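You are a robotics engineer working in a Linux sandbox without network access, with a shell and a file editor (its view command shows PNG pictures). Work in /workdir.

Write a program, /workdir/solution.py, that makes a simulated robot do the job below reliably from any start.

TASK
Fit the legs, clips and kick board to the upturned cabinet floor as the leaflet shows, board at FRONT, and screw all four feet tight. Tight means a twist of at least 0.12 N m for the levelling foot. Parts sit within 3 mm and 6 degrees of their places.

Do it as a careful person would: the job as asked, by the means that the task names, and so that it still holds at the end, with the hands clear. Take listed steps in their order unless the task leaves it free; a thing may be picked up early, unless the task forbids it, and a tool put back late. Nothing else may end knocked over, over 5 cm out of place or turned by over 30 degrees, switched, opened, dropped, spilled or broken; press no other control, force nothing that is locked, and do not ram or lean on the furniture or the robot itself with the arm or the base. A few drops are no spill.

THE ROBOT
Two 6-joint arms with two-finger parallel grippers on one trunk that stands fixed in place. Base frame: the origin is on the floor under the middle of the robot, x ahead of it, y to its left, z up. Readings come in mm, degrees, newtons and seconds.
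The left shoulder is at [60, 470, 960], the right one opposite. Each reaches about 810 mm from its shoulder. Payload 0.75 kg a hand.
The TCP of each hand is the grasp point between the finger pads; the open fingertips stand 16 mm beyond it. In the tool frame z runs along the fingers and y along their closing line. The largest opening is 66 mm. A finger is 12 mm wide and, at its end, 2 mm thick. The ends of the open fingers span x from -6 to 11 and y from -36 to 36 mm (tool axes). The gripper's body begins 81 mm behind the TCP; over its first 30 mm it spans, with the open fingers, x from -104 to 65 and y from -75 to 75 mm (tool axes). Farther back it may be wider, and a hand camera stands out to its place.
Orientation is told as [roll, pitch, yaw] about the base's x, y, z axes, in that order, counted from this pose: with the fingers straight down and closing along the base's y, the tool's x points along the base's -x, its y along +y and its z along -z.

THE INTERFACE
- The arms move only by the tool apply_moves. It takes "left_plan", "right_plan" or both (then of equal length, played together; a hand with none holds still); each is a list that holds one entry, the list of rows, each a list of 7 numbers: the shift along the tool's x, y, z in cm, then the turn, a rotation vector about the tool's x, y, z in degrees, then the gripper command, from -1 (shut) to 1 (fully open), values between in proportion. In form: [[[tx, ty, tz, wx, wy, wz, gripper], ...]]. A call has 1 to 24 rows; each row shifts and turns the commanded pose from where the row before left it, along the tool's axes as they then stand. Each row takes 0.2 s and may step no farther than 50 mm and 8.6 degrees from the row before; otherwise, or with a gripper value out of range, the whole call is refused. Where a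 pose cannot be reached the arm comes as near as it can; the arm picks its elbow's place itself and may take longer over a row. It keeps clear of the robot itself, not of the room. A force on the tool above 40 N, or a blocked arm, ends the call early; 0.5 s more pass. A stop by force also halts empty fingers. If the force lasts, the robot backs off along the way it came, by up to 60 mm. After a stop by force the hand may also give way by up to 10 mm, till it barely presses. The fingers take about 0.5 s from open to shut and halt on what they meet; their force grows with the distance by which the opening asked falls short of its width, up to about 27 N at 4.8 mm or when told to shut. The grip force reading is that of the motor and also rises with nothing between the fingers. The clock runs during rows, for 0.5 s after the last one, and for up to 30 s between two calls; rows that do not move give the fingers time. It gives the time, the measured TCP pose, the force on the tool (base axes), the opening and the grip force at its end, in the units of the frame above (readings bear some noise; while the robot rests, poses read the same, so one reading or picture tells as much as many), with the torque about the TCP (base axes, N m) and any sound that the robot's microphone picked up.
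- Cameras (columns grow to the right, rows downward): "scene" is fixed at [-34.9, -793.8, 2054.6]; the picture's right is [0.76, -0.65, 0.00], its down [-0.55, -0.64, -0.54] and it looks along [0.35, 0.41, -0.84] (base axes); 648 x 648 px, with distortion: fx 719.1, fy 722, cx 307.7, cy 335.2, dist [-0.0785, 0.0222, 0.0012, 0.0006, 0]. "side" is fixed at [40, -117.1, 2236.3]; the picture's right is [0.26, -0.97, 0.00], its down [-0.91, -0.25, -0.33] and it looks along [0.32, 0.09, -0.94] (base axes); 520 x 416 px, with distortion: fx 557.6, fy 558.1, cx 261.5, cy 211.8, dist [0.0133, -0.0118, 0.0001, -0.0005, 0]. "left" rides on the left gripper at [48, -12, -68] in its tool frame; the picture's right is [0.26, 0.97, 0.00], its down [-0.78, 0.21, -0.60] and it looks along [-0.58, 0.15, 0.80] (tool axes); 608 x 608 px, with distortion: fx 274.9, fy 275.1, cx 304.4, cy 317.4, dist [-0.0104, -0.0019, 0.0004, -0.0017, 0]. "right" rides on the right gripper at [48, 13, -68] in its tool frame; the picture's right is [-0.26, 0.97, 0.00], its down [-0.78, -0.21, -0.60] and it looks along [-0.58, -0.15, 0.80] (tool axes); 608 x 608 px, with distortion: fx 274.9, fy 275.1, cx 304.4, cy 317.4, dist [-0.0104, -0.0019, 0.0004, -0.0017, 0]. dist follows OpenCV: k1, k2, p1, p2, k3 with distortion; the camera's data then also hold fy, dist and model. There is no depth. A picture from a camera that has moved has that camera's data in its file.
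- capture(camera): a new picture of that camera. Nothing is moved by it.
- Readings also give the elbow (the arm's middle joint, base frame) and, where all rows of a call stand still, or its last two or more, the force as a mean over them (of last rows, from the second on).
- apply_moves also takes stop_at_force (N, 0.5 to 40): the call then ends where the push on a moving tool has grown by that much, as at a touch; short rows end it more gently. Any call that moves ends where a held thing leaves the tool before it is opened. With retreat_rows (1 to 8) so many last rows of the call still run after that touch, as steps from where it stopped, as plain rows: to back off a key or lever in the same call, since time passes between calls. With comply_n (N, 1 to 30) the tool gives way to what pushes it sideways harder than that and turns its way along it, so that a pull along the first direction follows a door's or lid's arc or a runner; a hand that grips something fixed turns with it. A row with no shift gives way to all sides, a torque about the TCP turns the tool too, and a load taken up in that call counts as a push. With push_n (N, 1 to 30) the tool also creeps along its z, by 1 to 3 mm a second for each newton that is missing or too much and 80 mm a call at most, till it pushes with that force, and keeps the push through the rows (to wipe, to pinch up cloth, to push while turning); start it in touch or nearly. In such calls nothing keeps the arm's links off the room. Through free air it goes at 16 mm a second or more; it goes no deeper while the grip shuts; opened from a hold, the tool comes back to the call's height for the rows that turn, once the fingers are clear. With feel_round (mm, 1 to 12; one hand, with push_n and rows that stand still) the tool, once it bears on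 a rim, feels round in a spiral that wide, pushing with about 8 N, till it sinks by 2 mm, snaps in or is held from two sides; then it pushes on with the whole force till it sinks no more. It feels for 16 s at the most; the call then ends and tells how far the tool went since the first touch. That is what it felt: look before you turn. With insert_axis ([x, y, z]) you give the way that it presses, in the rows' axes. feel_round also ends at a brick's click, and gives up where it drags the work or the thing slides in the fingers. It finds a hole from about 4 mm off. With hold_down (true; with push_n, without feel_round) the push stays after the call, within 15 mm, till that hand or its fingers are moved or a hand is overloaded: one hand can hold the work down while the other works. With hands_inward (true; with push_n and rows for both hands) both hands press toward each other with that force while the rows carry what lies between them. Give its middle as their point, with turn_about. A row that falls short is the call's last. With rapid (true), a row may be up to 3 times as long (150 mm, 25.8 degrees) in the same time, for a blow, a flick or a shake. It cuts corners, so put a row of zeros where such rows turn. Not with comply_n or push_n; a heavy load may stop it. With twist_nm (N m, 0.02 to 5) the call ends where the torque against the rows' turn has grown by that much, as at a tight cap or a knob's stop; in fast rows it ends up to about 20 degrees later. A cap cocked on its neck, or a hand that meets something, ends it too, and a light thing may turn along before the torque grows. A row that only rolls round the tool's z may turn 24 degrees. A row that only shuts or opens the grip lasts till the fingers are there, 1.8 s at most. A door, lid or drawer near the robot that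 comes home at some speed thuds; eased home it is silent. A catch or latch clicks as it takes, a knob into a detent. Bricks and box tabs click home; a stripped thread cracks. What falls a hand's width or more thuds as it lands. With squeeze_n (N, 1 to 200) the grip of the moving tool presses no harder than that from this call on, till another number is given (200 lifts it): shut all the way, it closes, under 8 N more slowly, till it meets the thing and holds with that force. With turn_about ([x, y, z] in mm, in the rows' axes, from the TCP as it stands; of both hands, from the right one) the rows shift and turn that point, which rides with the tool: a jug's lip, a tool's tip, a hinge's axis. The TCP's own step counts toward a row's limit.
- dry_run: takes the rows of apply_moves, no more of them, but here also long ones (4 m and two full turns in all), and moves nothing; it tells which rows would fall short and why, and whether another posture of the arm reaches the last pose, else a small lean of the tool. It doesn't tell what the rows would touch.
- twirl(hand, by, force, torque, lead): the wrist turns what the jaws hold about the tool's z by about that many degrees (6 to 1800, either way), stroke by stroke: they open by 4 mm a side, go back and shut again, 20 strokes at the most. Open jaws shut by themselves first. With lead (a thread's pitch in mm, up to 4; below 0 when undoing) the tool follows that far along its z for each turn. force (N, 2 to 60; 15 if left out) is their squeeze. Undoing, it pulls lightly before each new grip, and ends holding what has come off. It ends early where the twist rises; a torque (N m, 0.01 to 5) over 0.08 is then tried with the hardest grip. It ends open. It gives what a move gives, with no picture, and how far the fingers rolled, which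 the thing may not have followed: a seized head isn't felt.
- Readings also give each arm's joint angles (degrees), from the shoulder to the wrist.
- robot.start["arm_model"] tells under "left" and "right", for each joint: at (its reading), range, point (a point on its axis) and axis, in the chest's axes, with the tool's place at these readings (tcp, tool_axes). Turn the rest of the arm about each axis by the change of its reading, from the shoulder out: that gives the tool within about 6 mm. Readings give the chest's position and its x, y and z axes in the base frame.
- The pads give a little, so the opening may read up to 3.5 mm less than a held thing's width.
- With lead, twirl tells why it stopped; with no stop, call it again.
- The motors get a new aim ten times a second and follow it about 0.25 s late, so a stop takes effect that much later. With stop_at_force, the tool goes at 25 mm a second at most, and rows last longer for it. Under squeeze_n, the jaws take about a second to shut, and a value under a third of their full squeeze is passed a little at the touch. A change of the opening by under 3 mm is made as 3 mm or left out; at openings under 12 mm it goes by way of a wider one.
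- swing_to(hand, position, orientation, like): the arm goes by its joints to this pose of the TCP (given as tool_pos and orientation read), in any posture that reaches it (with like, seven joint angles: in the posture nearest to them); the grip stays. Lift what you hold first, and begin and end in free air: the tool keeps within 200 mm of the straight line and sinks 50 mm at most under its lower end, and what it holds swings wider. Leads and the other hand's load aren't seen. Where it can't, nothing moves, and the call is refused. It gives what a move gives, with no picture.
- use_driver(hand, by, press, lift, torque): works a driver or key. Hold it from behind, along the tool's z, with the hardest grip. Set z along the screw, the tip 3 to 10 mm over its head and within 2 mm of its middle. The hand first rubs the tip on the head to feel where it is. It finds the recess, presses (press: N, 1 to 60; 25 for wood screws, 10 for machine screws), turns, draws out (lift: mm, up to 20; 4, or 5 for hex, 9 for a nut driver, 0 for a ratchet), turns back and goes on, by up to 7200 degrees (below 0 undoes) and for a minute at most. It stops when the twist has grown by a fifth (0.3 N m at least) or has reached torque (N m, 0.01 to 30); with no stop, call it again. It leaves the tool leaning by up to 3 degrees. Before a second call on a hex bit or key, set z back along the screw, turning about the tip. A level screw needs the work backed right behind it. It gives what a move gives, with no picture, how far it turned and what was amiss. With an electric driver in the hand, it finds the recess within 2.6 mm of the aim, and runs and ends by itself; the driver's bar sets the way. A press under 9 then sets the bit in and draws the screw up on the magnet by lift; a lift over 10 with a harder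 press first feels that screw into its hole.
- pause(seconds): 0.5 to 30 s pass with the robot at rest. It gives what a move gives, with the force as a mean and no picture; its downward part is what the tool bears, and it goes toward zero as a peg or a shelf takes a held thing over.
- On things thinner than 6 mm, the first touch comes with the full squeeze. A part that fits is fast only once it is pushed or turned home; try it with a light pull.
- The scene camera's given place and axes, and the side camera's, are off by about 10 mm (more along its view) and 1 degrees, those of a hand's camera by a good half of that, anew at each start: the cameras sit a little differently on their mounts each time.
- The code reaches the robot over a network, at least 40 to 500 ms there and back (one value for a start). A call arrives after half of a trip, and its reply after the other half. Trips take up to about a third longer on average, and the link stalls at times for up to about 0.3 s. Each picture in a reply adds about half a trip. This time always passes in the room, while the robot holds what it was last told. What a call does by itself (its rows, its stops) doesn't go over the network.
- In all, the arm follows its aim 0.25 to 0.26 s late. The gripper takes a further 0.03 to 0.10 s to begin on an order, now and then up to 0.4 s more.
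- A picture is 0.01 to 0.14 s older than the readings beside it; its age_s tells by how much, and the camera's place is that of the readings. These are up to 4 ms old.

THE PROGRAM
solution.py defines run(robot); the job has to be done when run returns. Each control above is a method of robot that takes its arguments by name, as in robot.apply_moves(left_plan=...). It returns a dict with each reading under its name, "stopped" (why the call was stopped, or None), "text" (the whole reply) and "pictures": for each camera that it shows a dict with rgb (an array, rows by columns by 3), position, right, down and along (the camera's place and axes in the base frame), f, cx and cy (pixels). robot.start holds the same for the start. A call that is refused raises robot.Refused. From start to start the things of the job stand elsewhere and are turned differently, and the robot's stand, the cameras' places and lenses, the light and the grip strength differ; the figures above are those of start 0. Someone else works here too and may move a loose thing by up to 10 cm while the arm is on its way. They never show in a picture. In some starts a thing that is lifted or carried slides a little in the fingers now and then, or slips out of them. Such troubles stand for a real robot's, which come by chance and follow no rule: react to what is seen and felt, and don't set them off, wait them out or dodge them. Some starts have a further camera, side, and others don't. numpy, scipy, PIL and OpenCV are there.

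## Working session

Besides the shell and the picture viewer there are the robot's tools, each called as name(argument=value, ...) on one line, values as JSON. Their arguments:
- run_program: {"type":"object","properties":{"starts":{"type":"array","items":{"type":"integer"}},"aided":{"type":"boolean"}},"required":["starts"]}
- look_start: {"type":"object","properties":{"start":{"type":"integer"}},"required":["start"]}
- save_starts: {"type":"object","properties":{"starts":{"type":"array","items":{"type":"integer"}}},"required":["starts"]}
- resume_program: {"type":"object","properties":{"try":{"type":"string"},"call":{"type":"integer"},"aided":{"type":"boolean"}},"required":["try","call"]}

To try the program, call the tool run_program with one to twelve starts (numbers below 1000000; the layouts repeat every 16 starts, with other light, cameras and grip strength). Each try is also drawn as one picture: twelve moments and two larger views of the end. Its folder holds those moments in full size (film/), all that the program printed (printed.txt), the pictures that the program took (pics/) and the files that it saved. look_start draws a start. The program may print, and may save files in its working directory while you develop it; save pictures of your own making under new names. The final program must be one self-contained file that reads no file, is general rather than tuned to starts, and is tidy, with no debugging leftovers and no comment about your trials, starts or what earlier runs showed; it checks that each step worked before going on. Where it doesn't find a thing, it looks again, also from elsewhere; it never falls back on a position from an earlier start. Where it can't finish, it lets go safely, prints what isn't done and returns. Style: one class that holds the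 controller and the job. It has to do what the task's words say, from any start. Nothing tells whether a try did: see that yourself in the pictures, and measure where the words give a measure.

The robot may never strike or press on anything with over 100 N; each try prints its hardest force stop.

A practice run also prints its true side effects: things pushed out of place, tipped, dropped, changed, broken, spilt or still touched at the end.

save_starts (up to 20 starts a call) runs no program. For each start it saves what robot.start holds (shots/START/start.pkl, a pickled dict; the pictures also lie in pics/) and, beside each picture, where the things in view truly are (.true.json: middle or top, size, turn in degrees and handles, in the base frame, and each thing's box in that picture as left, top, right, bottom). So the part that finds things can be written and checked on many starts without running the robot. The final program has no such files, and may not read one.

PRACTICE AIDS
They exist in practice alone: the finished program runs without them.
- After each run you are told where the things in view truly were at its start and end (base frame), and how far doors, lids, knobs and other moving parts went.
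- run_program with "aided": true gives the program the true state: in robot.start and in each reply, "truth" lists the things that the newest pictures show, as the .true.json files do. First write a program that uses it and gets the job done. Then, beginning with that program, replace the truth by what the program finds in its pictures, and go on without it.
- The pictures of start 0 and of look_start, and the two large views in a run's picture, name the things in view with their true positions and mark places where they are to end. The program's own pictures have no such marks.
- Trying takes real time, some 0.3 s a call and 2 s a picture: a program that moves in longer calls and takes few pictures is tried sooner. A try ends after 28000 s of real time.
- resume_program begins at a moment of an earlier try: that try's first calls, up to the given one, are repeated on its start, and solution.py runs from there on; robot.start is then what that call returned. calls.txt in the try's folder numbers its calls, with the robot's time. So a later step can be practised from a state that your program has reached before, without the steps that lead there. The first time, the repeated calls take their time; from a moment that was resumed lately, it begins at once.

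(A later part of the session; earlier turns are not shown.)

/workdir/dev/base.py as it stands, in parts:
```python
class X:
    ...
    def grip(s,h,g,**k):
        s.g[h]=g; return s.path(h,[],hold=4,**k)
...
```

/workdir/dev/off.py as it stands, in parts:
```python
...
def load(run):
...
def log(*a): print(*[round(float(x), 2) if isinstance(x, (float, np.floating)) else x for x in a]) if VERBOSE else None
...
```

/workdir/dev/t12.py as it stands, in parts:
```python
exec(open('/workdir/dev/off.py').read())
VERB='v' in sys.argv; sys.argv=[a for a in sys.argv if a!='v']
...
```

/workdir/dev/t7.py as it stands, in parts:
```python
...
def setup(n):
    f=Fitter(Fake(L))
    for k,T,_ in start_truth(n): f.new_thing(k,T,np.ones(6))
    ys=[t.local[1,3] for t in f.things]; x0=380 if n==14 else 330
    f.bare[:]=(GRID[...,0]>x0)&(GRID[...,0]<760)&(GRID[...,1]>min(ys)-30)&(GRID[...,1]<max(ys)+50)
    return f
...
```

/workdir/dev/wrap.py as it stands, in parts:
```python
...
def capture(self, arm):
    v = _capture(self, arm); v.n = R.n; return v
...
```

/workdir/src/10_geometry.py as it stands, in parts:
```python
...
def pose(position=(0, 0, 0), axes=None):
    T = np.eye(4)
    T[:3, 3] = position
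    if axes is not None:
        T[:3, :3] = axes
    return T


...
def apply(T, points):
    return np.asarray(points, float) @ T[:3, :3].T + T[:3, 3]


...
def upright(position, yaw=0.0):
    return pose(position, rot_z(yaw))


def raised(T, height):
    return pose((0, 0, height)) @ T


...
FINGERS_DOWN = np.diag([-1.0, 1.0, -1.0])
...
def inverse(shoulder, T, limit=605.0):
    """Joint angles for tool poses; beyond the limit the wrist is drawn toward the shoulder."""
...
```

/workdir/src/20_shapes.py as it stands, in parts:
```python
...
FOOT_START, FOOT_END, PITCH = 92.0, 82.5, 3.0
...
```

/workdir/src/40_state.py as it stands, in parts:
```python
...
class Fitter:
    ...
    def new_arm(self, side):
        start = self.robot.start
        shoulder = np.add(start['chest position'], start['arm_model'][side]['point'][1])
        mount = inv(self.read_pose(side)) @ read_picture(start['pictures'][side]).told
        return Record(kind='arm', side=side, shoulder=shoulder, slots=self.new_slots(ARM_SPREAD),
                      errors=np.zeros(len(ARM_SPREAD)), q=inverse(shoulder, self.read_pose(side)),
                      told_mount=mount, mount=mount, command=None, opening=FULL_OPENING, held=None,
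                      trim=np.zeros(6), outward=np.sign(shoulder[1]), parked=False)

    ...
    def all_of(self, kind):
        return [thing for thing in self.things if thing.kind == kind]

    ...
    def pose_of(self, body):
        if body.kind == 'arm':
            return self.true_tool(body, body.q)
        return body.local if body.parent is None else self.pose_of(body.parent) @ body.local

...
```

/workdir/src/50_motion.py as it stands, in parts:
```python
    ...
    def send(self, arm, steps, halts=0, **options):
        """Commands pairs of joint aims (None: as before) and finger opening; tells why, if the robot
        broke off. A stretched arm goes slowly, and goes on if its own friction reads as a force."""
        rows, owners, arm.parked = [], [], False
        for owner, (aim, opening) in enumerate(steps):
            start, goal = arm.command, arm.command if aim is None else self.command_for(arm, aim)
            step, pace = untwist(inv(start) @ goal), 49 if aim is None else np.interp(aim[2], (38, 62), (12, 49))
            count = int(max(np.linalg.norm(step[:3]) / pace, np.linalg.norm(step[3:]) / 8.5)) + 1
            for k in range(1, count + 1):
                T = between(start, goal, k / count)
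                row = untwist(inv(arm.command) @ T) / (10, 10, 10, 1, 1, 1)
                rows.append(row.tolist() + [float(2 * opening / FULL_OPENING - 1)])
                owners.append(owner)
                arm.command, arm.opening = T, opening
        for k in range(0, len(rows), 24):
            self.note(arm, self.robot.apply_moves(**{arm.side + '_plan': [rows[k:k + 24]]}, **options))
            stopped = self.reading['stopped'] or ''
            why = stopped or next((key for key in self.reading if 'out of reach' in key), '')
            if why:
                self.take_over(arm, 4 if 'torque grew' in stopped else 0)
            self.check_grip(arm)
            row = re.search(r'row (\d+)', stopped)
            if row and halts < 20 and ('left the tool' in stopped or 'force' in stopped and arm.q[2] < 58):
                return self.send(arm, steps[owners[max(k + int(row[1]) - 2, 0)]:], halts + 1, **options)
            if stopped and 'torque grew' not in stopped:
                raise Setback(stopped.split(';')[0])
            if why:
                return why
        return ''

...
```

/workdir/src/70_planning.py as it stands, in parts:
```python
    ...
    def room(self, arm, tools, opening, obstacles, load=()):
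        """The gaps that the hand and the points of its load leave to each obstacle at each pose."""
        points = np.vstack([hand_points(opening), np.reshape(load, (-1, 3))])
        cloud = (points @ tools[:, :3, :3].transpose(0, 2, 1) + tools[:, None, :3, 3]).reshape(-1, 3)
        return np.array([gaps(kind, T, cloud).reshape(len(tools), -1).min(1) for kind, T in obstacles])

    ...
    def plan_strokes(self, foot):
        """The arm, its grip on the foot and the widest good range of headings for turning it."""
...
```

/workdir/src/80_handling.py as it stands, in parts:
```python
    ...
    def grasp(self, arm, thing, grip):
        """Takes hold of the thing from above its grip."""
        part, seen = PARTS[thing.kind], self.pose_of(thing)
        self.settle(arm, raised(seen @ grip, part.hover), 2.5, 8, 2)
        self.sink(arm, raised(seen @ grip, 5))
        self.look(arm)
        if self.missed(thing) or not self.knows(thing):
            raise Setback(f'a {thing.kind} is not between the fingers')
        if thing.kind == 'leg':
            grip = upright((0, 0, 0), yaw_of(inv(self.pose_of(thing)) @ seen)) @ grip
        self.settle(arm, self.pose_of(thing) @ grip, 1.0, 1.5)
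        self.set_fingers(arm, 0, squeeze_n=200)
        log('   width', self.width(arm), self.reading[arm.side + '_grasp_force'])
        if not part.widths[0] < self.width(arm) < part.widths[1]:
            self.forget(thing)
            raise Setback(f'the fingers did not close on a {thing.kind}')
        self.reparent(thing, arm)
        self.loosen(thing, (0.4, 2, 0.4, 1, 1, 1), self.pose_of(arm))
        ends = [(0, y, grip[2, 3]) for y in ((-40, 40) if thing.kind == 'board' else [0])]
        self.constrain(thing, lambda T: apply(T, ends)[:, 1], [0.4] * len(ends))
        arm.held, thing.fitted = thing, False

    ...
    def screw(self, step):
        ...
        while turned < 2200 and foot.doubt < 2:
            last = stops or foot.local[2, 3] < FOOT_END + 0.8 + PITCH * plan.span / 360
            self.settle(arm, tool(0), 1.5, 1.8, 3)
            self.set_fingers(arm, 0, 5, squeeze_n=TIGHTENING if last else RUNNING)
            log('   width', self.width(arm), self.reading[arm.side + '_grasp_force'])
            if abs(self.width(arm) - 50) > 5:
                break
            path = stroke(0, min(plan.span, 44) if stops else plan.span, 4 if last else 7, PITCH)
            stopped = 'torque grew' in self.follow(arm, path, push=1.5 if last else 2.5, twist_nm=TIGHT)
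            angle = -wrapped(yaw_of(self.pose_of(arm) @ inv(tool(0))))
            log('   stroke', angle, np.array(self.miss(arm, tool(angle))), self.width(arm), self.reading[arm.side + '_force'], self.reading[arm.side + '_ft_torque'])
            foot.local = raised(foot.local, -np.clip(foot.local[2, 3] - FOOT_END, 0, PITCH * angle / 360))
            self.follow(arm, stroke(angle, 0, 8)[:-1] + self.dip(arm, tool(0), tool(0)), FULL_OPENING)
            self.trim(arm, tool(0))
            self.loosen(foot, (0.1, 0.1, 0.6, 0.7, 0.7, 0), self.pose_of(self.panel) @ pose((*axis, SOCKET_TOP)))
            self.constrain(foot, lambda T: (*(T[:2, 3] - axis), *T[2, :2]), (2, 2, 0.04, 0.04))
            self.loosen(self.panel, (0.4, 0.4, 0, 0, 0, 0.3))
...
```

```bash
cd /workdir; cat dev/off.py; cat > dev/s1.py <<'E'
exec(open('/workdir/dev/t7.py').read().split("if __name__")[0])
import json
def assembled(n):
    f=setup(n); P=f.pose_of(f.panel)
    for step in f.steps:
        th=[t for t in f.all_of(step.kind) if not t.fitted][0]
        th.local=step.place if step.kind!='foot' else raised(step.place,-9.5); th.parent=f.panel; th.fitted=True; step.thing=th
    return f
if __name__=='__main__':
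  for n in map(int,sys.argv[1:]):
    f=assembled(n); B=[('board',f.pose_of(f.all_of('board')[0]))]
    for step in f.steps[-2:]:
        p=f.plan_strokes(step.thing); axis=upright(apply(f.pose_of(f.panel),(*step.place[:2,3],FOOT_END)))
        tools=np.array([axis@upright((0,0,0),p.first-a)@p.grip for a in range(0,p.span+1,10)])
        print(n,step.name,p.arm.side,'tilt %.0f'%np.degrees(np.arccos(-p.grip[2,2])),'z %.1f'%p.grip[2,3],'first',p.first,'span',p.span,'cost %.1f'%p.cost,'room',f.room(p.arm,tools,66,B)[0].round(0))
E
python3 dev/s1.py $(seq 0 15)
```

```text
"""Offline helpers: load the program and a recorded run."""
import glob, pickle, sys, time, os
import numpy as np, cv2
sys.path.insert(0, '/workdir')
from mont import mont, gam, plot
for f in sorted(glob.glob('/workdir/src/*.py')): pass
exec(compile(''.join(open(f).read() for f in sorted(glob.glob('/workdir/src/*.py'))), 'src', 'exec'))
exec(open('/workdir/dev/draw.py').read())
np.set_printoptions(precision=2, suppress=True, linewidth=200)

def load(run):
    L = pickle.load(open(run + '/log.pkl', 'rb'))
    files = {c: sorted(glob.glob(run + f'/pics/*_{c}.png'), key=lambda f: int(os.path.basename(f).split('_')[0])) for c in ('left', 'right')}
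    for n, e in enumerate(L):
        for c, p in e.get('reply', {}).get('pictures', {}).items():
            if c in ('left', 'right'):
                p['file'] = files[c].pop(0); p['rgb'] = cv2.imread(p['file'])[..., ::-1].copy()
    return L

class Fake:
    class Refused(Exception): pass
    def __init__(s, L): s.L = L; s.start = L[0]['reply']; s.n = 0
    def __getattr__(s, name):
        def call(**k):
            s.n += 1; e = s.L[s.n]; assert e['name'] == name, (s.n, name, e['name'])
            if 'refused' in e: raise s.Refused(e['refused'])
            return e['reply']
        return call

def views_of(f, L):
    out = {a.side: [] for a in f.arms}
    for n, e in enumerate(L):
        if e['name'] == 'capture':
            arm = f.arms[e['args']['camera'] == 'right']; f.robot.n = n - 1
            v = f.capture(arm); v.n = n; out[arm.side].append(v)
        elif 'reply' in e: f.reading = e['reply']
    return out

def start_truth(n):
    import json
    T = {}
    for p in glob.glob(f'/workdir/shots/{n % 16}/pics/*.true.json'):
        for t in json.load(open(p))['things']: T[(t['name'], tuple(t['centre']))] = t
    tt = true_things(T.values()); tt.sort(key=lambda t: ['panel', 'board', 'rest', 'leg', 'foot', 'clip'].index(t[0]))
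    return tt

import gzip
def log(*a): print(*[round(float(x), 2) if isinstance(x, (float, np.floating)) else x for x in a]) if VERBOSE else None
VERBOSE = False
def looks(run): return sorted(int(os.path.basename(p)[:4]) for p in glob.glob(run + '/st/*.pkl.gz'))
_cache = {}
def before_look(run, n):
    """The fitter, arm and view as they were just before look n was studied."""
    if run not in _cache:
        L = pickle.load(open(run + '/log.pkl', 'rb')); first = 0
        m = [l for l in open(run + '/debug.txt') if 'resumed' in l]
        if m: first = int(m[0][1:m[0].index(']')])
        files = {c: sorted(glob.glob(run + f'/pics/*_{c}.png'), key=lambda f: int(os.path.basename(f).split('_')[0])) for c in ('left', 'right')}
        pics = {}
        for k in range(len(L) - 1, 0, -1):
            for c, p in L[k].get('reply', {}).get('pictures', {}).items():
                if c in files: p['file'] = files[c].pop(); pics[k + first] = (p, L[k]['reply'].get('truth'))
        _cache[run] = pics
    p, truth = _cache[run][n]; p = dict(p, rgb=cv2.imread(p['file'])[..., ::-1].copy())
    d, side, read, opening, search = pickle.load(gzip.open(f'{run}/st/{n:04d}.pkl.gz'))
    f = Fitter.__new__(Fitter); f.disproved = []; f.__dict__.update(d); view = read_picture(p); view.read, view.opening, view.n, view.truth, view.search = read, opening, n, truth, search
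    return f, f.arms[side == 'right'], view
0 front left foot left tilt 25 z 43.9 first 30 span 140 cost 7.7 room [15. 18. 23. 29. 25. 20. 16. 13. 10.  9.  8.  7.  7.  9. 11.]
0 front right foot right tilt 5 z 36.3 first 100 span 140 cost 6.9 room [ 7.  6.  5.  5.  6.  8. 11. 15. 20. 26. 32. 28. 22. 17. 12.]
1 front left foot left tilt 5 z 36.3 first 40 span 140 cost 6.9 room [11. 16. 21. 26. 33. 28. 22. 17. 12.  8.  6.  5.  5.  6.  7.]
1 front right foot right tilt 35 z 43.6 first 90 span 100 cost 9.5 room [ 7.  6.  6.  6.  8. 10. 12. 15. 19. 24. 20.]
2 front left foot left tilt 5 z 36.3 first 40 span 140 cost 7.1 room [10. 14. 19. 24. 31. 30. 24. 19. 14. 10.  7.  6.  5.  6.  7.]
2 front right foot right tilt 5 z 36.3 first 100 span 140 cost 6.7 room [ 7.  7.  6.  5.  6.  7. 10. 14. 19. 24. 30. 31. 24. 19. 14.]
3 front left foot left tilt 5 z 36.3 first 40 span 140 cost 6.8 room [12. 17. 22. 28. 32. 26. 20. 15. 11.  8.  6.  5.  5.  6.  7.]
3 front right foot right tilt 30 z 43.8 first 100 span 120 cost 8.2 room [ 9.  7.  7.  7.  8.  9. 12. 15. 18. 23. 26. 21. 17.]
4 front left foot left tilt 5 z 36.3 first 40 span 140 cost 6.8 room [12. 17. 22. 28. 33. 26. 21. 16. 11.  8.  6.  5.  5.  6.  7.]
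4 front right foot right tilt 5 z 36.3 first 100 span 140 cost 6.7 room [ 7.  6.  5.  5.  6.  8. 12. 17. 22. 28. 33. 26. 21. 16. 11.]
5 front left foot left tilt 5 z 36.3 first 40 span 140 cost 6.6 room [14. 19. 24. 31. 30. 24. 19. 14. 10.  7.  6.  5.  6.  7.  7.]
5 front right foot right tilt 20 z 43.9 first 110 span 140 cost 7.6 room [10.  9.  7.  7.  8. 10. 12. 15. 19. 23. 29. 29. 23. 19. 15.]
6 front left foot left tilt 5 z 36.3 first 30 span 140 cost 6.9 room [19. 24. 31. 30. 24. 19. 14. 10.  7.  6.  5.  6.  7.  7.  7.]
6 front right foot right tilt 5 z 36.3 first 100 span 140 cost 6.8 room [ 7.  6.  5.  6.  7. 10. 14. 19. 24. 30. 31. 24. 19. 14. 10.]
7 front left foot left tilt 10 z 36.5 first 30 span 140 cost 7.2 room [19. 24. 31. 27. 21. 16. 12.  8.  6.  5.  5.  5.  7.  7.  8.]
7 front right foot right tilt 20 z 36.9 first 60 span 80 cost 7.5 room [ 6.  9. 12. 16. 21. 27. 24. 18. 13.]
8 front left foot left tilt 20 z 43.9 first 30 span 130 cost 7.4 room [15. 19. 24. 30. 28. 23. 19. 14. 11. 10.  8.  7.  7.  9.]
8 front right foot right tilt 10 z 36.5 first 110 span 140 cost 7.2 room [ 7.  7.  6.  5.  4.  5.  7. 10. 14. 18. 23. 30. 29. 22. 17.]
9 front left foot left tilt 10 z 36.5 first 30 span 140 cost 7.3 room [19. 24. 31. 27. 21. 16. 12.  8.  6.  5.  5.  5.  7.  7.  8.]
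9 front right foot right tilt 20 z 36.9 first 60 span 80 cost 7.4 room [ 6.  9. 12. 16. 21. 27. 24. 18. 13.]
10 front left foot left tilt 5 z 36.3 first 40 span 140 cost 6.6 room [13. 18. 23. 29. 32. 25. 20. 15. 10.  7.  6.  5.  5.  7.  7.]
10 front right foot right tilt 20 z 43.9 first 100 span 120 cost 7.6 room [ 9.  8.  7.  8. 10. 11. 14. 18. 22. 28. 31. 24. 20.]
11 front left foot left tilt 5 z 36.3 first 30 span 140 cost 6.7 room [18. 23. 29. 32. 25. 20. 15. 10.  7.  6.  5.  5.  7.  7.  7.]
11 front right foot right tilt 5 z 36.3 first 100 span 140 cost 6.7 room [ 7.  6.  5.  6.  7.  9. 13. 18. 23. 29. 32. 25. 20. 15. 10.]
12 front left foot left tilt 10 z 36.5 first 30 span 140 cost 7.3 room [13. 17. 22. 29. 30. 23. 18. 14. 10.  7.  5.  4.  5.  6.  7.]
12 front right foot right tilt 5 z 36.3 first 100 span 140 cost 6.6 room [ 7.  7.  6.  5.  6.  7.  9. 13. 18. 23. 30. 31. 24. 19. 14.]
13 front left foot left tilt 5 z 36.3 first 30 span 140 cost 6.9 room [15. 20. 25. 32. 29. 23. 18. 13.  9.  7.  6.  5.  6.  7.  7.]
13 front right foot right tilt 5 z 36.3 first 100 span 140 cost 6.6 room [ 7.  7.  5.  5.  6.  7. 10. 15. 20. 25. 32. 29. 23. 18. 13.]
14 front left foot left tilt 30 z 43.8 first 10 span 100 cost 9.1 room [24. 25. 20. 16. 13. 10.  8.  7.  7.  7.  8.]
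14 front right foot right tilt 20 z 36.9 first 60 span 100 cost 7.2 room [ 5.  8. 11. 14. 19. 25. 26. 21. 15. 11.  9.]
15 front left foot left tilt 5 z 36.3 first 30 span 140 cost 6.5 room [19. 24. 31. 30. 23. 18. 13.  9.  7.  6.  5.  6.  7.  7.  8.]
15 front right foot right tilt 5 z 36.3 first 110 span 140 cost 6.8 room [ 7.  7.  6.  5.  6.  7. 10. 14. 19. 24. 31. 30. 23. 18. 13.]
```

```bash
cd /workdir; ls runs | cut -d_ -f1 | uniq -c | tr '\n' ' '; du -sh runs; df -h . | tail -1; for r in runs/027_start113 ; do grep -n -E "strokes|stroke |CHECKPOINT tight|SETBACK" $r/debug.txt | tail -45 | cut -c1-170; done
```

```text
      1 002       1 003       1 004       1 005       4 006      12 007       1 008       1 009       1 010       1 011       1 012       1 013       1 014       4 015       2 016       2 017      12 018       8 019      12 020       1 021       1 022      12 023      12 024      10 025      12 026      12 027      12 028 13G	runs
/dev/vda        252G   15G   67G  19% /
616:[530]    stroke 39.97 [0.37 1.75 0.46] 51.1 [0.5, 1.0, -2.6] [0.04, -0.12, 0.17]
622:[534]    stroke 40.17 [0.26 3.09 0.39] 50.2 [-13.0, -14.0, 1.1] [0.12, -0.07, 0.29]
627:[538]    stroke 40.35 [0.25 3.61 0.7 ] 51.1 [4.3, 4.0, -0.6] [-0.06, 0.16, -0.14]
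632:[542]    stroke 40.18 [0.52 3.26 0.79] 50.5 [4.4, 4.6, 0.0] [-0.04, 0.13, -0.17]
638:[546]    stroke 39.97 [ 0.77 -0.35  0.31] 51.1 [-8.4, -10.8, -0.7] [0.19, -0.25, 0.3]
644:[550]    stroke 40.35 [ 0.68 -0.48  0.27] 50.5 [2.9, 2.8, -3.4] [0.0, -0.16, 0.07]
649:[554]    stroke 40.34 [ 1.2  -1.65  0.14] 50.8 [-2.8, -3.9, -1.1] [0.16, 0.02, 0.19]
654:[558]    stroke 40.21 [1.04 1.85 0.17] 50.5 [5.5, 4.6, -1.0] [0.14, 0.02, 0.11]
661:[564]    stroke 40.05 [0.48 1.35 0.43] 50.8 [-12.4, -14.0, 0.9] [0.07, -0.07, 0.27]
668:[569]    stroke 40.01 [ 0.52 -0.05  0.2 ] 50.8 [2.3, 3.2, -2.4] [0.04, -0.14, 0.16]
675:[574]    stroke 21.12 [ 0.79 -0.26  0.15] 51.1 [18.9, 10.5, 4.6] [0.0, 0.42, 0.04]
683:[580]    stroke 14.1 [1.36 1.59 0.76] 50.2 [8.4, 2.4, 2.6] [-0.03, 0.36, 0.18]
687:[583] CHECKPOINT tight_rear_right_foot call 583 time 1453.4
701:[586] SETBACK a foot is not where it was
766:[634] strokes left 7.49 30 80 tilt 15.0
774:[643]    stroke 79.98 [ 0.37 -1.97  0.31] 50.2 [2.3, -1.6, -2.1] [-0.05, 0.01, -0.03]
779:[647]    stroke 80.02 [ 0.82 -2.07  0.11] 50.8 [-9.6, 5.8, -5.3] [-0.23, -0.28, 0.11]
784:[651]    stroke 80.14 [ 0.48 -0.91  0.12] 50.8 [0.1, -0.3, -0.8] [0.12, 0.11, 0.03]
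789:[655]    stroke 80.1 [ 0.16 -1.02  0.13] 51.1 [8.6, -4.7, -0.5] [0.13, 0.27, -0.02]
794:[659]    stroke 79.96 [ 0.77 -1.89  0.38] 51.1 [-5.7, 3.9, -4.6] [-0.14, -0.31, 0.11]
799:[663]    stroke 79.89 [ 0.21 -0.65  0.26] 51.1 [-0.5, -0.6, -2.4] [-0.09, 0.0, 0.05]
804:[667]    stroke 79.94 [ 1.36 -0.45  0.03] 51.1 [-3.6, 2.5, -2.5] [0.08, 0.06, 0.0]
809:[671]    stroke 79.89 [ 0.56 -1.26  0.24] 50.8 [-5.3, 3.5, -4.9] [-0.17, -0.22, 0.13]
814:[675]    stroke 80.03 [ 0.23 -0.54  0.1 ] 50.5 [3.8, -0.2, -1.3] [0.0, 0.13, 0.02]
819:[679]    stroke 79.74 [ 0.37 -0.27  0.04] 50.2 [2.4, -2.0, -0.7] [0.1, 0.17, 0.02]
824:[683]    stroke 80.08 [0.37 0.89 0.25] 50.2 [-3.4, 2.4, 0.0] [0.07, 0.36, -0.01]
829:[687]    stroke 79.76 [ 1.24 -2.18  0.48] 50.5 [-10.1, 6.0, -5.1] [-0.22, -0.28, 0.11]
834:[691]    stroke 79.95 [ 2.02 -0.1   0.18] 50.5 [-1.0, -1.1, -0.5] [0.12, 0.28, -0.02]
840:[696]    stroke 56.84 [ 0.71 -0.88  0.49] 50.2 [8.2, -4.4, 6.3] [0.25, 0.32, -0.01]
847:[702]    stroke 2.94 [1.41 1.48 0.42] 50.2 [-6.4, 5.7, -0.7] [-0.24, -0.31, -0.09]
850:[705] CHECKPOINT tight_front_left_foot call 705 time 1769.0
883:[731] strokes right 9.59 90 100 tilt 35.0
891:[739]    stroke 100.0 [2.19 1.45 0.29] 50.8 [5.6, 8.2, 0.5] [-0.15, 0.25, -0.21]
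897:[744]    stroke 99.85 [ 1.15 -0.24  0.5 ] 50.2 [4.2, 7.8, -0.2] [-0.28, 0.01, -0.17]
904:[749]    stroke 100.18 [ 0.61 -0.1   0.44] 50.5 [-12.1, -16.3, -4.8] [0.16, -0.3, 0.24]
910:[754]    stroke 100.24 [0.72 0.06 0.32] 50.8 [7.0, 10.2, 0.3] [-0.37, 0.13, -0.21]
915:[758]    stroke 99.85 [0.88 0.04 0.32] 51.1 [0.0, 1.7, -0.8] [-0.1, -0.11, -0.09]
922:[764]    stroke 99.87 [ 1.51 -0.23  0.23] 51.1 [2.3, 2.9, -0.2] [-0.05, 0.06, 0.09]
928:[769]    stroke 100.15 [0.73 1.18 0.35] 51.1 [5.0, 7.5, 1.9] [-0.37, 0.09, -0.16]
936:[776]    stroke 99.94 [ 0.92 -1.48  0.1 ] 50.8 [17.3, 24.4, 2.7] [-0.28, 0.25, -0.21]
941:[780]    stroke 100.14 [ 0.84 -2.2   0.4 ] 50.2 [3.3, 4.6, -1.6] [-0.22, -0.01, -0.11]
948:[787]    stroke 100.03 [0.63 0.63 0.4 ] 50.2 [-10.2, -15.5, -3.8] [0.16, -0.08, 0.25]
955:[793]    stroke 90.64 [ 1.15 -2.87  0.61] 50.8 [-12.1, -16.6, 1.8] [0.06, -0.19, 0.17]
961:[798]    stroke 7.18 [ 1.47 -0.77  0.71] 50.2 [-14.6, -9.7, 1.9] [0.28, -0.12, -0.1]
964:[801] CHECKPOINT tight_front_right_foot call 801 time 2028.5
```

```bash
cd /workdir; cat dev/screws.py | head -40; cat dev/draw.py | head -50
```

```text
import re,sys
for run in sys.argv[1:]:
    seq=None; stop=False
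    def out():
        if seq: print(run[-2:],head,' '.join(seq[-14:]))
    for l in open(run+'/debug.txt'):
        if ' strokes ' in l: out(); w=l.split(); head=f'{w[0]:6} {w[2][0]} span {w[5]:>3} tilt {w[7]:>4}:'; seq=[]; tot=0; first=None
        elif 'torque grew' in l: stop=True
        elif '  stroke ' in l:
            m=re.match(r'.*stroke (\S+) \[ *(\S+) +(\S+) +(\S+) *\] (\S+)',l); a=float(m[1]); tot+=a
            if stop and first is None: first=tot; head+=f' first {tot:5.0f} |'
            if first is not None or tot>1200: seq.append(f"{a:.0f}{'S' if stop else ''}({float(m[3]):.0f},{float(m[5]):.0f})")
            stop=False
        elif '  foot ' in l and seq:
            m=re.match(r'.*foot \S+ \[ *(\S+) +(\S+) +(\S+) *\]',l); seq[-1]+=f'z{float(m[3]):.1f}'
    out()
NAMES = {'cabinet floor panel': 'panel', 'cabinet leg': 'leg', 'kick board clip': 'clip', 'oak kick board': 'board', 'levelling foot': 'foot', 'board rest': 'rest'}
TRUE_MIDDLE = dict(panel=(0, 0, 19), leg=(0, 0, 43), clip=(-11.75, 0, 7), board=(7.75, 0, 46), foot=(0, 0, 18), rest=(0, 0, 13))
def true_things(truth):
    out = []
    for t in truth:
        k = NAMES.get(t['name'])
        if k: out.append((k, upright(t['centre'], t['yaw'] + 90) @ pose(-np.array(TRUE_MIDDLE[k])), t.get('tilt', 0)))
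    return out
def drawn(f, arm, view, scale=2, text=''):
    im = (255 * (view.image[..., ::-1] / 255.) ** 0.7).astype(np.uint8)
    im = cv2.resize(im, None, fx=scale, fy=scale, interpolation=cv2.INTER_CUBIC)
    scene = f.scene(arm) + [('table', inv(f.camera(arm)) @ pose((0, 0, TABLE_Z)))]
    P = lambda p: tuple(np.round(((p + 0.5) * scale - 0.5) * 8).astype(int).tolist())
    for i in range(len(f.things)):
        o = contour(view, scene, i)
        if len(o.points) < 3: continue
        r = edge_rows(view, scene[i][1], o, 2); px = project(view, r.points)
        for p, ok in zip(px, r.fits):
            cv2.circle(im, P(p), 6, (0, 255, 0) if ok else (0, 0, 255), -1, cv2.LINE_AA, 3)
    cv2.putText(im, text, (5, 22), 0, 0.7, (0, 255, 255), 2)
    return im

def lean_of(T):
    return np.degrees(np.arccos(np.clip(T[2, 2], -1, 1)))
```

```bash
cd /workdir; cat > solution.py <<'E'
def run(robot):
    s = robot.start
    print({k: v for k, v in s.items() if k.startswith('right') or k in ('time', 'stopped')})
    for cam in ('right', 'scene'):
        r = robot.capture(camera=cam)
        for t in r.get('truth', []):
            if any(w in t['name'] for w in ('leg', 'clip', 'kick', 'foot')):
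                print(cam, t['name'], t['centre'], t['yaw'], t.get('tilt'))
E
```

```text
(no output)
```

resume_program(try="028_start1009", call=780, aided=true)

```text
start 1009: the program ran to its end; ended at 2064 s after 2 calls; force stops 0; side effects: plinth foot2 is still touched; picture: runs/029_start1009/film.png
truly, at the start (base frame, mm): cabinet floor panel middle [577.0, 83.0, 769.0], turned -91.0 degrees; cabinet leg middle [384.0, -78.0, 793.0], turned -64.0 degrees; cabinet leg middle [376.0, -183.0, 793.0], turned -107.0 degrees; cabinet leg middle [491.0, -125.0, 793.0], turned -78.0 degrees; cabinet leg middle [478.0, -217.0, 793.0], turned -98.0 degrees; kick board clip middle [427.0, 428.0, 757.0], turned -63.0 degrees; kick board clip middle [619.0, 372.0, 757.0], turned -78.0 degrees; oak kick board middle [520.0, 282.0, 804.0], turned -179.0 degrees; levelling foot middle [590.0, -122.0, 768.0], turned -86.0 degrees; levelling foot middle [575.0, -215.0, 768.0], turned -91.0 degrees; levelling foot middle [674.0, -110.0, 768.0], turned -85.0 degrees; levelling foot middle [685.0, -197.0, 768.0], turned -91.0 degrees; board rest middle [520.0, 289.0, 763.0], turned -179.0 degrees
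truly, at the end (base frame, mm): cabinet floor panel middle [577.0, 82.0, 769.0], turned -91.0 degrees; cabinet leg middle [666.0, 186.0, 815.0], turned -1.0 degrees; cabinet leg middle [663.0, -24.0, 815.0], turned 179.0 degrees; cabinet leg middle [520.0, 188.0, 815.0], turned -1.0 degrees; cabinet leg middle [518.0, -22.0, 819.0], turned -92.0 degrees; kick board clip middle [508.0, 188.0, 799.0], turned -91.0 degrees; kick board clip middle [506.0, -22.0, 805.0], turned -91.0 degrees; oak kick board middle [467.0, 84.0, 816.0], turned -90.0 degrees; levelling foot middle [663.0, -24.0, 850.0], turned -108.0 degrees; levelling foot middle [666.0, 186.0, 850.0], turned -85.0 degrees; levelling foot middle [518.0, -22.0, 860.0], turned -139.0 degrees; levelling foot middle [519.0, 188.0, 850.0], turned -92.0 degrees; plinth leaflet middle [841.0, 18.0, 883.0], turned -94.0 degrees; board rest middle [520.0, 290.0, 763.0], turned -179.0 degrees; bearing ring middle [430.0, 525.0, 754.0], turned -90.0 degrees; bearing ring middle [430.0, 610.0, 754.0], turned -90.0 degrees
{'stopped': None, 'time': 2063.9, 'right_tool_pos': [515.5, -16.9, 888.2], 'right_orientation': [-2.6, -36.5, -5.3], 'right_force': [8.4, 11.5, 2.1], 'right_ft_torque': [-0.27, 0.29, -0.14], 'right_width': 50.2, 'right_grasp_force': 7.8, 'right_joint angles': [54.4, 56.5, 0.0, 38.8, -34.6, 70.6, 68.2], 'right_elbow': [224.9, -240.0, 1076.1], "right joints allow a turn about the tool's z of": [100.0, -240.0]}
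right cabinet leg [666.0, 186.0, 815.0] -1.0 0
right cabinet leg [663.0, -24.0, 815.0] 179.0 0
right cabinet leg [520.0, 188.0, 815.0] -1.0 1
right cabinet leg [518.0, -22.0, 820.0] -92.0 1
right kick board clip [508.0, 188.0, 799.0] -91.0 2
right kick board clip [506.0, -22.0, 805.0] -91.0 2
right oak kick board [467.0, 84.0, 816.0] -90.0 18
right levelling foot [663.0, -24.0, 850.0] -108.0 0
right levelling foot [666.0, 186.0, 850.0] -85.0 0
right levelling foot [518.0, -22.0, 861.0] -139.0 1
right levelling foot [519.0, 188.0, 850.0] -92.0 1
scene cabinet leg [666.0, 186.0, 815.0] -1.0 0
scene cabinet leg [663.0, -24.0, 815.0] 179.0 0
scene cabinet leg [520.0, 188.0, 815.0] -1.0 1
scene cabinet leg [518.0, -22.0, 820.0] -92.0 1
scene kick board clip [508.0, 188.0, 799.0] -91.0 2
scene kick board clip [506.0, -22.0, 805.0] -91.0 2
scene oak kick board [467.0, 84.0, 816.0] -90.0 18
scene levelling foot [663.0, -24.0, 850.0] -108.0 0
scene levelling foot [666.0, 186.0, 850.0] -85.0 0
scene levelling foot [518.0, -22.0, 860.0] -139.0 1
scene levelling foot [519.0, 188.0, 850.0] -92.0 1
```

```bash
cd /workdir; cp solution_028.py solution.py
cat > dev/s2.py <<'E'
import re,sys,glob,numpy as np,collections
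G=collections.defaultdict(list)
for run in sorted(glob.glob('/workdir/runs/02[3457]_start*')):
    try: lines=open(run+'/debug.txt').read().split('\n')
    except FileNotFoundError: continue
    k=-1
    for l in lines:
        if ' strokes ' in l: w=l.split(); key=(int(float(w[7])),); k+=1
        elif '  stroke ' in l:
            m=re.match(r'.*stroke (\S+) \[ *(\S+) +(\S+) +(\S+) *\] (\S+)',l); G[key].append((float(m[3]),float(m[2]),run[-12:],l.split()[0]))
for key in sorted(G):
    u=np.array([g[0] for g in G[key]]); print(key,len(u),'up pct',np.percentile(u,[1,10,50,90,99,100]).round(1),'>3: %d >4.5: %d'%((u>3).sum(),(u>4.5).sum()),[g[2]+g[3] for g in sorted(G[key])[-2:]])
E
python3 dev/s2.py
```

```text
(5,) 199 up pct [-6.2 -2.6 -1.2  0.4  1.5  3.1] >3: 1 >4.5: 0 ['/023_start61[729]', '/025_start80[786]']
(10,) 261 up pct [-5.7 -2.8 -1.   0.8  2.4  3.6] >3: 1 >4.5: 0 ['027_start114[582]', '/023_start60[618]']
(15,) 147 up pct [-4.2 -2.5 -0.7  1.4  2.9  3.3] >3: 2 >4.5: 0 ['/024_start69[637]', '027_start115[737]']
(20,) 107 up pct [-5.4 -2.6 -0.9  1.7  4.8  5.9] >3: 5 >4.5: 2 ['027_start101[714]', '/023_start58[750]']
(25,) 10 up pct [-3.7 -2.2 -0.2  0.9  1.   1. ] >3: 0 >4.5: 0 ['/023_start64[666]', '/023_start64[654]']
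(30,) 106 up pct [-5.9 -2.4  0.2  3.1  4.4  4.8] >3: 12 >4.5: 1 ['027_start111[503]', '/023_start63[406]']
(35,) 219 up pct [-5.1 -2.   0.1  3.   6.9  8.1] >3: 21 >4.5: 7 ['/023_start60[534]', '027_start111[644]']
(40,) 314 up pct [-4.  -1.9  0.1  2.4  4.7  7.8] >3: 23 >4.5: 4 ['/023_start61[361]', '/025_start77[319]']
(45,) 365 up pct [-4.1 -2.3 -0.2  2.7  5.4  7. ] >3: 29 >4.5: 11 ['/023_start60[381]', '/025_start82[461]']
(50,) 249 up pct [-4.7 -2.2  0.3  3.   5.4  6.6] >3: 25 >4.5: 8 ['/024_start69[445]', '/024_start69[487]']
(55,) 58 up pct [-4.5 -2.7  0.3  2.8  6.   6.6] >3: 5 >4.5: 2 ['/025_start80[448]', '027_start112[397]']
(60,) 240 up pct [-4.7 -2.2 -0.1  2.2  6.4  8.3] >3: 17 >4.5: 5 ['/023_start65[514]', '027_start126[507]']
```

```bash
cd /workdir; cat > dev/s3.py <<'E'
import re,sys,glob,pickle,numpy as np
for run in sorted(glob.glob('/workdir/runs/02[3457]_start*')):
    try: L=pickle.load(open(run+'/log.pkl','rb')); lines=open(run+'/debug.txt').read().split('\n')
    except FileNotFoundError: continue
    if any('resumed' in l for l in lines): continue
    marks=[(int(l[1:l.index(']')]),l.split()[2:]) for l in lines if ' strokes ' in l]
    if len(marks)<3: continue
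    out=[]
    for (n0,w),n1 in zip(marks[2:],[m[0] for m in marks[3:]]+[len(L)]):
        T=[(t['tilt'],t['centre']) for e in L[n0:n1] for t in e.get('reply',{}).get('truth') or [] if t['name']=='oak kick board']
        if T:
            c=np.array([t[1] for t in T]); out.append(f"{w[0][0]} tilt {w[5]} span {w[3]}: btilt {max(t[0] for t in T)} moved {np.abs(c-c[0]).max(0)}")
    if out: print(run[-12:],' | '.join(out))
E
python3 dev/s3.py
```

```text
/023_start54 l tilt 5.0 span 140: btilt 2 moved [1. 1. 0.] | r tilt 5.0 span 140: btilt 0 moved [0. 1. 0.]
/023_start55 l tilt 20.0 span 140: btilt 0 moved [0. 0. 0.] | l tilt 20.0 span 140: btilt 2 moved [1. 0. 0.] | r tilt 20.0 span 80: btilt 3 moved [75. 12. 56.]
/023_start56 l tilt 10.0 span 140: btilt 1 moved [1. 0. 0.] | r tilt 5.0 span 140: btilt 1 moved [76.  4. 18.]
/023_start57 l tilt 10.0 span 140: btilt 2 moved [1. 0. 1.] | r tilt 10.0 span 140: btilt 0 moved [0. 0. 0.]
/023_start58 l tilt 5.0 span 140: btilt 3 moved [2. 0. 1.] | r tilt 20.0 span 140: btilt 6 moved [2. 0. 1.]
/023_start60 l tilt 10.0 span 140: btilt 2 moved [1. 0. 0.] | r tilt 10.0 span 140: btilt 3 moved [2. 0. 1.]
/023_start61 l tilt 5.0 span 140: btilt 0 moved [0. 0. 0.] | r tilt 5.0 span 140: btilt 0 moved [0. 0. 0.]
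/023_start62 l tilt 30.0 span 100: btilt 5 moved [3. 0. 1.] | r tilt 15.0 span 100: btilt 1 moved [2. 2. 0.]
/023_start63 l tilt 5.0 span 140: btilt 0 moved [0. 0. 0.] | r tilt 10.0 span 140: btilt 0 moved [0. 0. 0.]
/023_start64 l tilt 25.0 span 140: btilt 1 moved [1. 0. 0.] | r tilt 20.0 span 140: btilt 1 moved [1. 0. 0.]
/023_start65 l tilt 5.0 span 140: btilt 0 moved [1. 0. 0.] | r tilt 35.0 span 100: btilt 3 moved [2. 0. 1.]
/024_start67 l tilt 5.0 span 140: btilt 0 moved [1. 0. 0.] | r tilt 30.0 span 120: btilt 3 moved [2. 1. 1.]
/024_start68 l tilt 10.0 span 140: btilt 0 moved [0. 0. 0.] | r tilt 10.0 span 140: btilt 0 moved [0. 0. 0.]
/024_start69 l tilt 10.0 span 140: btilt 0 moved [0. 0. 0.] | r tilt 15.0 span 140: btilt 1 moved [3. 1. 0.]
/024_start71 l tilt 20.0 span 140: btilt 3 moved [1. 0. 1.] | r tilt 15.0 span 90: btilt 3 moved [2. 0. 1.]
/024_start72 l tilt 10.0 span 140: btilt 1 moved [1. 0. 0.] | r tilt 10.0 span 140: btilt 4 moved [2. 0. 1.]
/024_start74 l tilt 10.0 span 140: btilt 0 moved [1. 0. 0.] | r tilt 20.0 span 140: btilt 6 moved [3. 0. 1.]
/024_start75 l tilt 10.0 span 140: btilt 0 moved [0. 0. 0.] | r tilt 10.0 span 140: btilt 0 moved [0. 0. 0.]
/024_start78 l tilt 30.0 span 100: btilt 1 moved [2. 0. 0.] | r tilt 15.0 span 140: btilt 0 moved [1. 0. 0.]
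/024_start81 l tilt 5.0 span 140: btilt 0 moved [0. 0. 0.] | r tilt 35.0 span 100: btilt 5 moved [2. 0. 1.]
/025_start66 l tilt 10.0 span 140: btilt 0 moved [0. 0. 0.] | r tilt 10.0 span 140: btilt 1 moved [1. 0. 0.]
/025_start70 l tilt 20.0 span 140: btilt 0 moved [0. 0. 0.] | r tilt 5.0 span 140: btilt 0 moved [0. 0. 0.]
/025_start73 l tilt 10.0 span 140: btilt 1 moved [1. 0. 0.] | r tilt 10.0 span 140: btilt 3 moved [1. 0. 1.]
/025_start76 l tilt 10.0 span 140: btilt 1 moved [1. 0. 0.] | r tilt 5.0 span 140: btilt 0 moved [0. 0. 0.]
/025_start77 l tilt 5.0 span 140: btilt 0 moved [0. 0. 0.] | r tilt 10.0 span 140: btilt 0 moved [1. 1. 0.]
/025_start79 l tilt 5.0 span 140: btilt 0 moved [0. 0. 0.] | r tilt 5.0 span 130: btilt 0 moved [0. 0. 0.]
/025_start80 l tilt 15.0 span 140: btilt 5 moved [2. 0. 1.] | r tilt 5.0 span 140: btilt 1 moved [1. 0. 0.]
/025_start82 l tilt 20.0 span 140: btilt 1 moved [0. 0. 0.] | r tilt 5.0 span 140: btilt 0 moved [0. 0. 0.]
/025_start83 l tilt 15.0 span 140: btilt 0 moved [0. 0. 0.] | r tilt 30.0 span 120: btilt 1 moved [1. 0. 0.]
/025_start84 l tilt 10.0 span 140: btilt 0 moved [0. 0. 0.] | r tilt 10.0 span 140: btilt 0 moved [0. 0. 0.]
027_start101 l tilt 5.0 span 140: btilt 0 moved [0. 0. 0.] | r tilt 20.0 span 140: btilt 4 moved [2. 0. 1.]
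027_start103 l tilt 15.0 span 140: btilt 2 moved [1. 0. 0.] | r tilt 10.0 span 90: btilt 0 moved [1. 0. 0.]
027_start107 l tilt 5.0 span 140: btilt 1 moved [1. 0. 0.] | r tilt 10.0 span 140: btilt 0 moved [0. 0. 0.]
027_start108 l tilt 10.0 span 140: btilt 1 moved [1. 1. 0.] | r tilt 10.0 span 140: btilt 0 moved [0. 0. 0.]
027_start109 l tilt 15.0 span 140: btilt 0 moved [0. 0. 0.] | r tilt 5.0 span 140: btilt 1 moved [1. 0. 0.]
027_start111 l tilt 5.0 span 140: btilt 0 moved [0. 0. 0.] | r tilt 10.0 span 140: btilt 0 moved [1. 0. 0.]
027_start112 l tilt 20.0 span 120: btilt 1 moved [1. 0. 0.] | r tilt 15.0 span 130: btilt 0 moved [1. 0. 0.]
027_start113 l tilt 15.0 span 80: btilt 2 moved [2. 0. 0.] | r tilt 35.0 span 100: btilt 0 moved [0. 0. 0.]
027_start114 l tilt 10.0 span 140: btilt 1 moved [1. 0. 0.] | r tilt 5.0 span 140: btilt 0 moved [0. 0. 0.]
027_start115 l tilt 15.0 span 140: btilt 1 moved [1. 0. 0.] | r tilt 30.0 span 120: btilt 4 moved [2. 0. 1.]
027_start116 l tilt 15.0 span 140: btilt 1 moved [1. 0. 0.] | r tilt 15.0 span 140: btilt 0 moved [0. 0. 0.]
027_start126 l tilt 30.0 span 100: btilt 4 moved [3. 0. 1.] | r tilt 15.0 span 100: btilt 2 moved [1. 0. 1.]
```

```bash
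cd /workdir; cat > dev/s4.py <<'E'
exec(open('/workdir/dev/off.py').read())
import re
rows=[]
for run in sorted(glob.glob('/workdir/runs/02[457]_start*')):
    try: L=pickle.load(open(run+'/log.pkl','rb')); lines=open(run+'/debug.txt').read().split('\n')
    except FileNotFoundError: continue
    if any('resumed' in l for l in lines): continue
    S=L[0]['reply']; k=-1
    def Q(side,r):
        sh=np.add(S['chest position'],S['arm_model'][side]['point'][1])
        T=pose(r[side+'_tool_pos'],Rotation.from_euler('xyz',r[side+'_orientation'],degrees=True).as_matrix()@FINGERS_DOWN)
        return sh,T,inverse(sh,T)
    for l in lines:
        if ' strokes ' in l: w=l.split(); side,span,tilt=w[2],int(w[5]),float(w[7]); k+=1
        elif '  stroke ' in l:
            n=int(l[1:l.index(']')]); m=re.match(r'.*stroke (\S+) \[ *(\S+) +(\S+) +(\S+) *\] (\S+)',l)
            if L[n]['name']!='apply_moves' or 'twist_nm' in L[n-1]['args'] or L[n]['reply']['stopped']: continue
            sh,T0,q0=Q(side,L[n-1]['reply']); _,T1,q1=Q(side,L[n]['reply'])
            rows.append(dict(run=run[-12:],n=n,foot=k,tilt=tilt,span=span,up=float(m[3]),dz=T1[2,3]-T0[2,3],q0=q0,q1=q1,sq=L[n-1]['args'].get('squeeze_n'),plan=np.array(L[n]['args'][side+'_plan'][0]),sh=sh,T0=T0,T1=T1,f0=L[n-1]['reply'][side+'_force'],f1=L[n]['reply'][side+'_force']))
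pickle.dump(rows,open('/tmp/strokes.pkl','wb'))
import collections
G=collections.defaultdict(list)
for r in rows: G[r['run'],r['foot']].append(r)
for key,g in G.items():
    g=[r for r in g if r['sq']==8]
    if g and g[0]['tilt']>=20 and key[1]>=2: print(key,g[0]['tilt'],g[0]['span'],'q',g[0]['q0'][:3].round(0),g[0]['q1'][:3].round(0),'dz',np.round([r['dz'] for r in g],0))
E
python3 dev/s4.py
```

```text
('/024_start67', 3) 30.0 120 q [33. 52. 45.] [50. 55. 40.] dz [-3. -4. -2. -0. -1. -4. -4. -4.]
('/024_start71', 2) 20.0 140 q [-49.  48.  51.] [-36.  46.  54.] dz [-4. -4. -4. -2. -4. -4.]
('/024_start74', 3) 20.0 140 q [36. 50. 48.] [49. 52. 43.] dz [-5. -8. -9. -9. -8. -7. -8.]
('/024_start78', 2) 30.0 100 q [-50.  54.  41.] [-35.  53.  45.] dz [3. 5. 3. 2. 2. 2. 2. 3. 3.]
('/024_start81', 3) 35.0 100 q [37. 51. 49.] [55. 56. 40.] dz [6. 8. 7. 6. 6. 6. 7. 8. 6.]
('/025_start70', 2) 20.0 140 q [-50.  42.  62.] [-37.  41.  64.] dz [ 0.  0.  0.  0. -1.  1.  0.]
('/025_start82', 2) 20.0 140 q [-47.  42.  60.] [-34.  42.  61.] dz [3. 6. 4. 4. 3. 3. 2.]
('/025_start83', 3) 30.0 120 q [33. 52. 46.] [50. 54. 43.] dz [-4. -4. -4. -4. -5. -4. -2. -4.]
('027_start101', 3) 20.0 140 q [36. 50. 47.] [49. 50. 46.] dz [-0.  1. -0. -0. -0.  1.]
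('027_start112', 2) 20.0 120 q [-47.  49.  50.] [-35.  48.  50.] dz [-3. -3. -4. -0. -3. -4. -3.]
('027_start113', 3) 35.0 100 q [37. 51. 50.] [55. 55. 41.] dz [9. 7. 6. 6. 6. 6. 8. 6. 7.]
('027_start115', 3) 30.0 120 q [33. 53. 45.] [50. 55. 41.] dz [-5. -2. -3. -7. -3. -3. -4.]
('027_start126', 2) 30.0 100 q [-51.  55.  40.] [-35.  52.  45.] dz [ 2.  3.  3.  2.  4.  2.  3. -1.  2.]
```

save_starts(starts=[1009,1006])

```text
shots/1009: start.pkl, pics/000_scene.true.json, pics/000_right.true.json, pics/000_left.true.json, pics/000_side.true.json
shots/1006: start.pkl, pics/000_scene.true.json, pics/000_right.true.json, pics/000_left.true.json, pics/000_side.true.json
```

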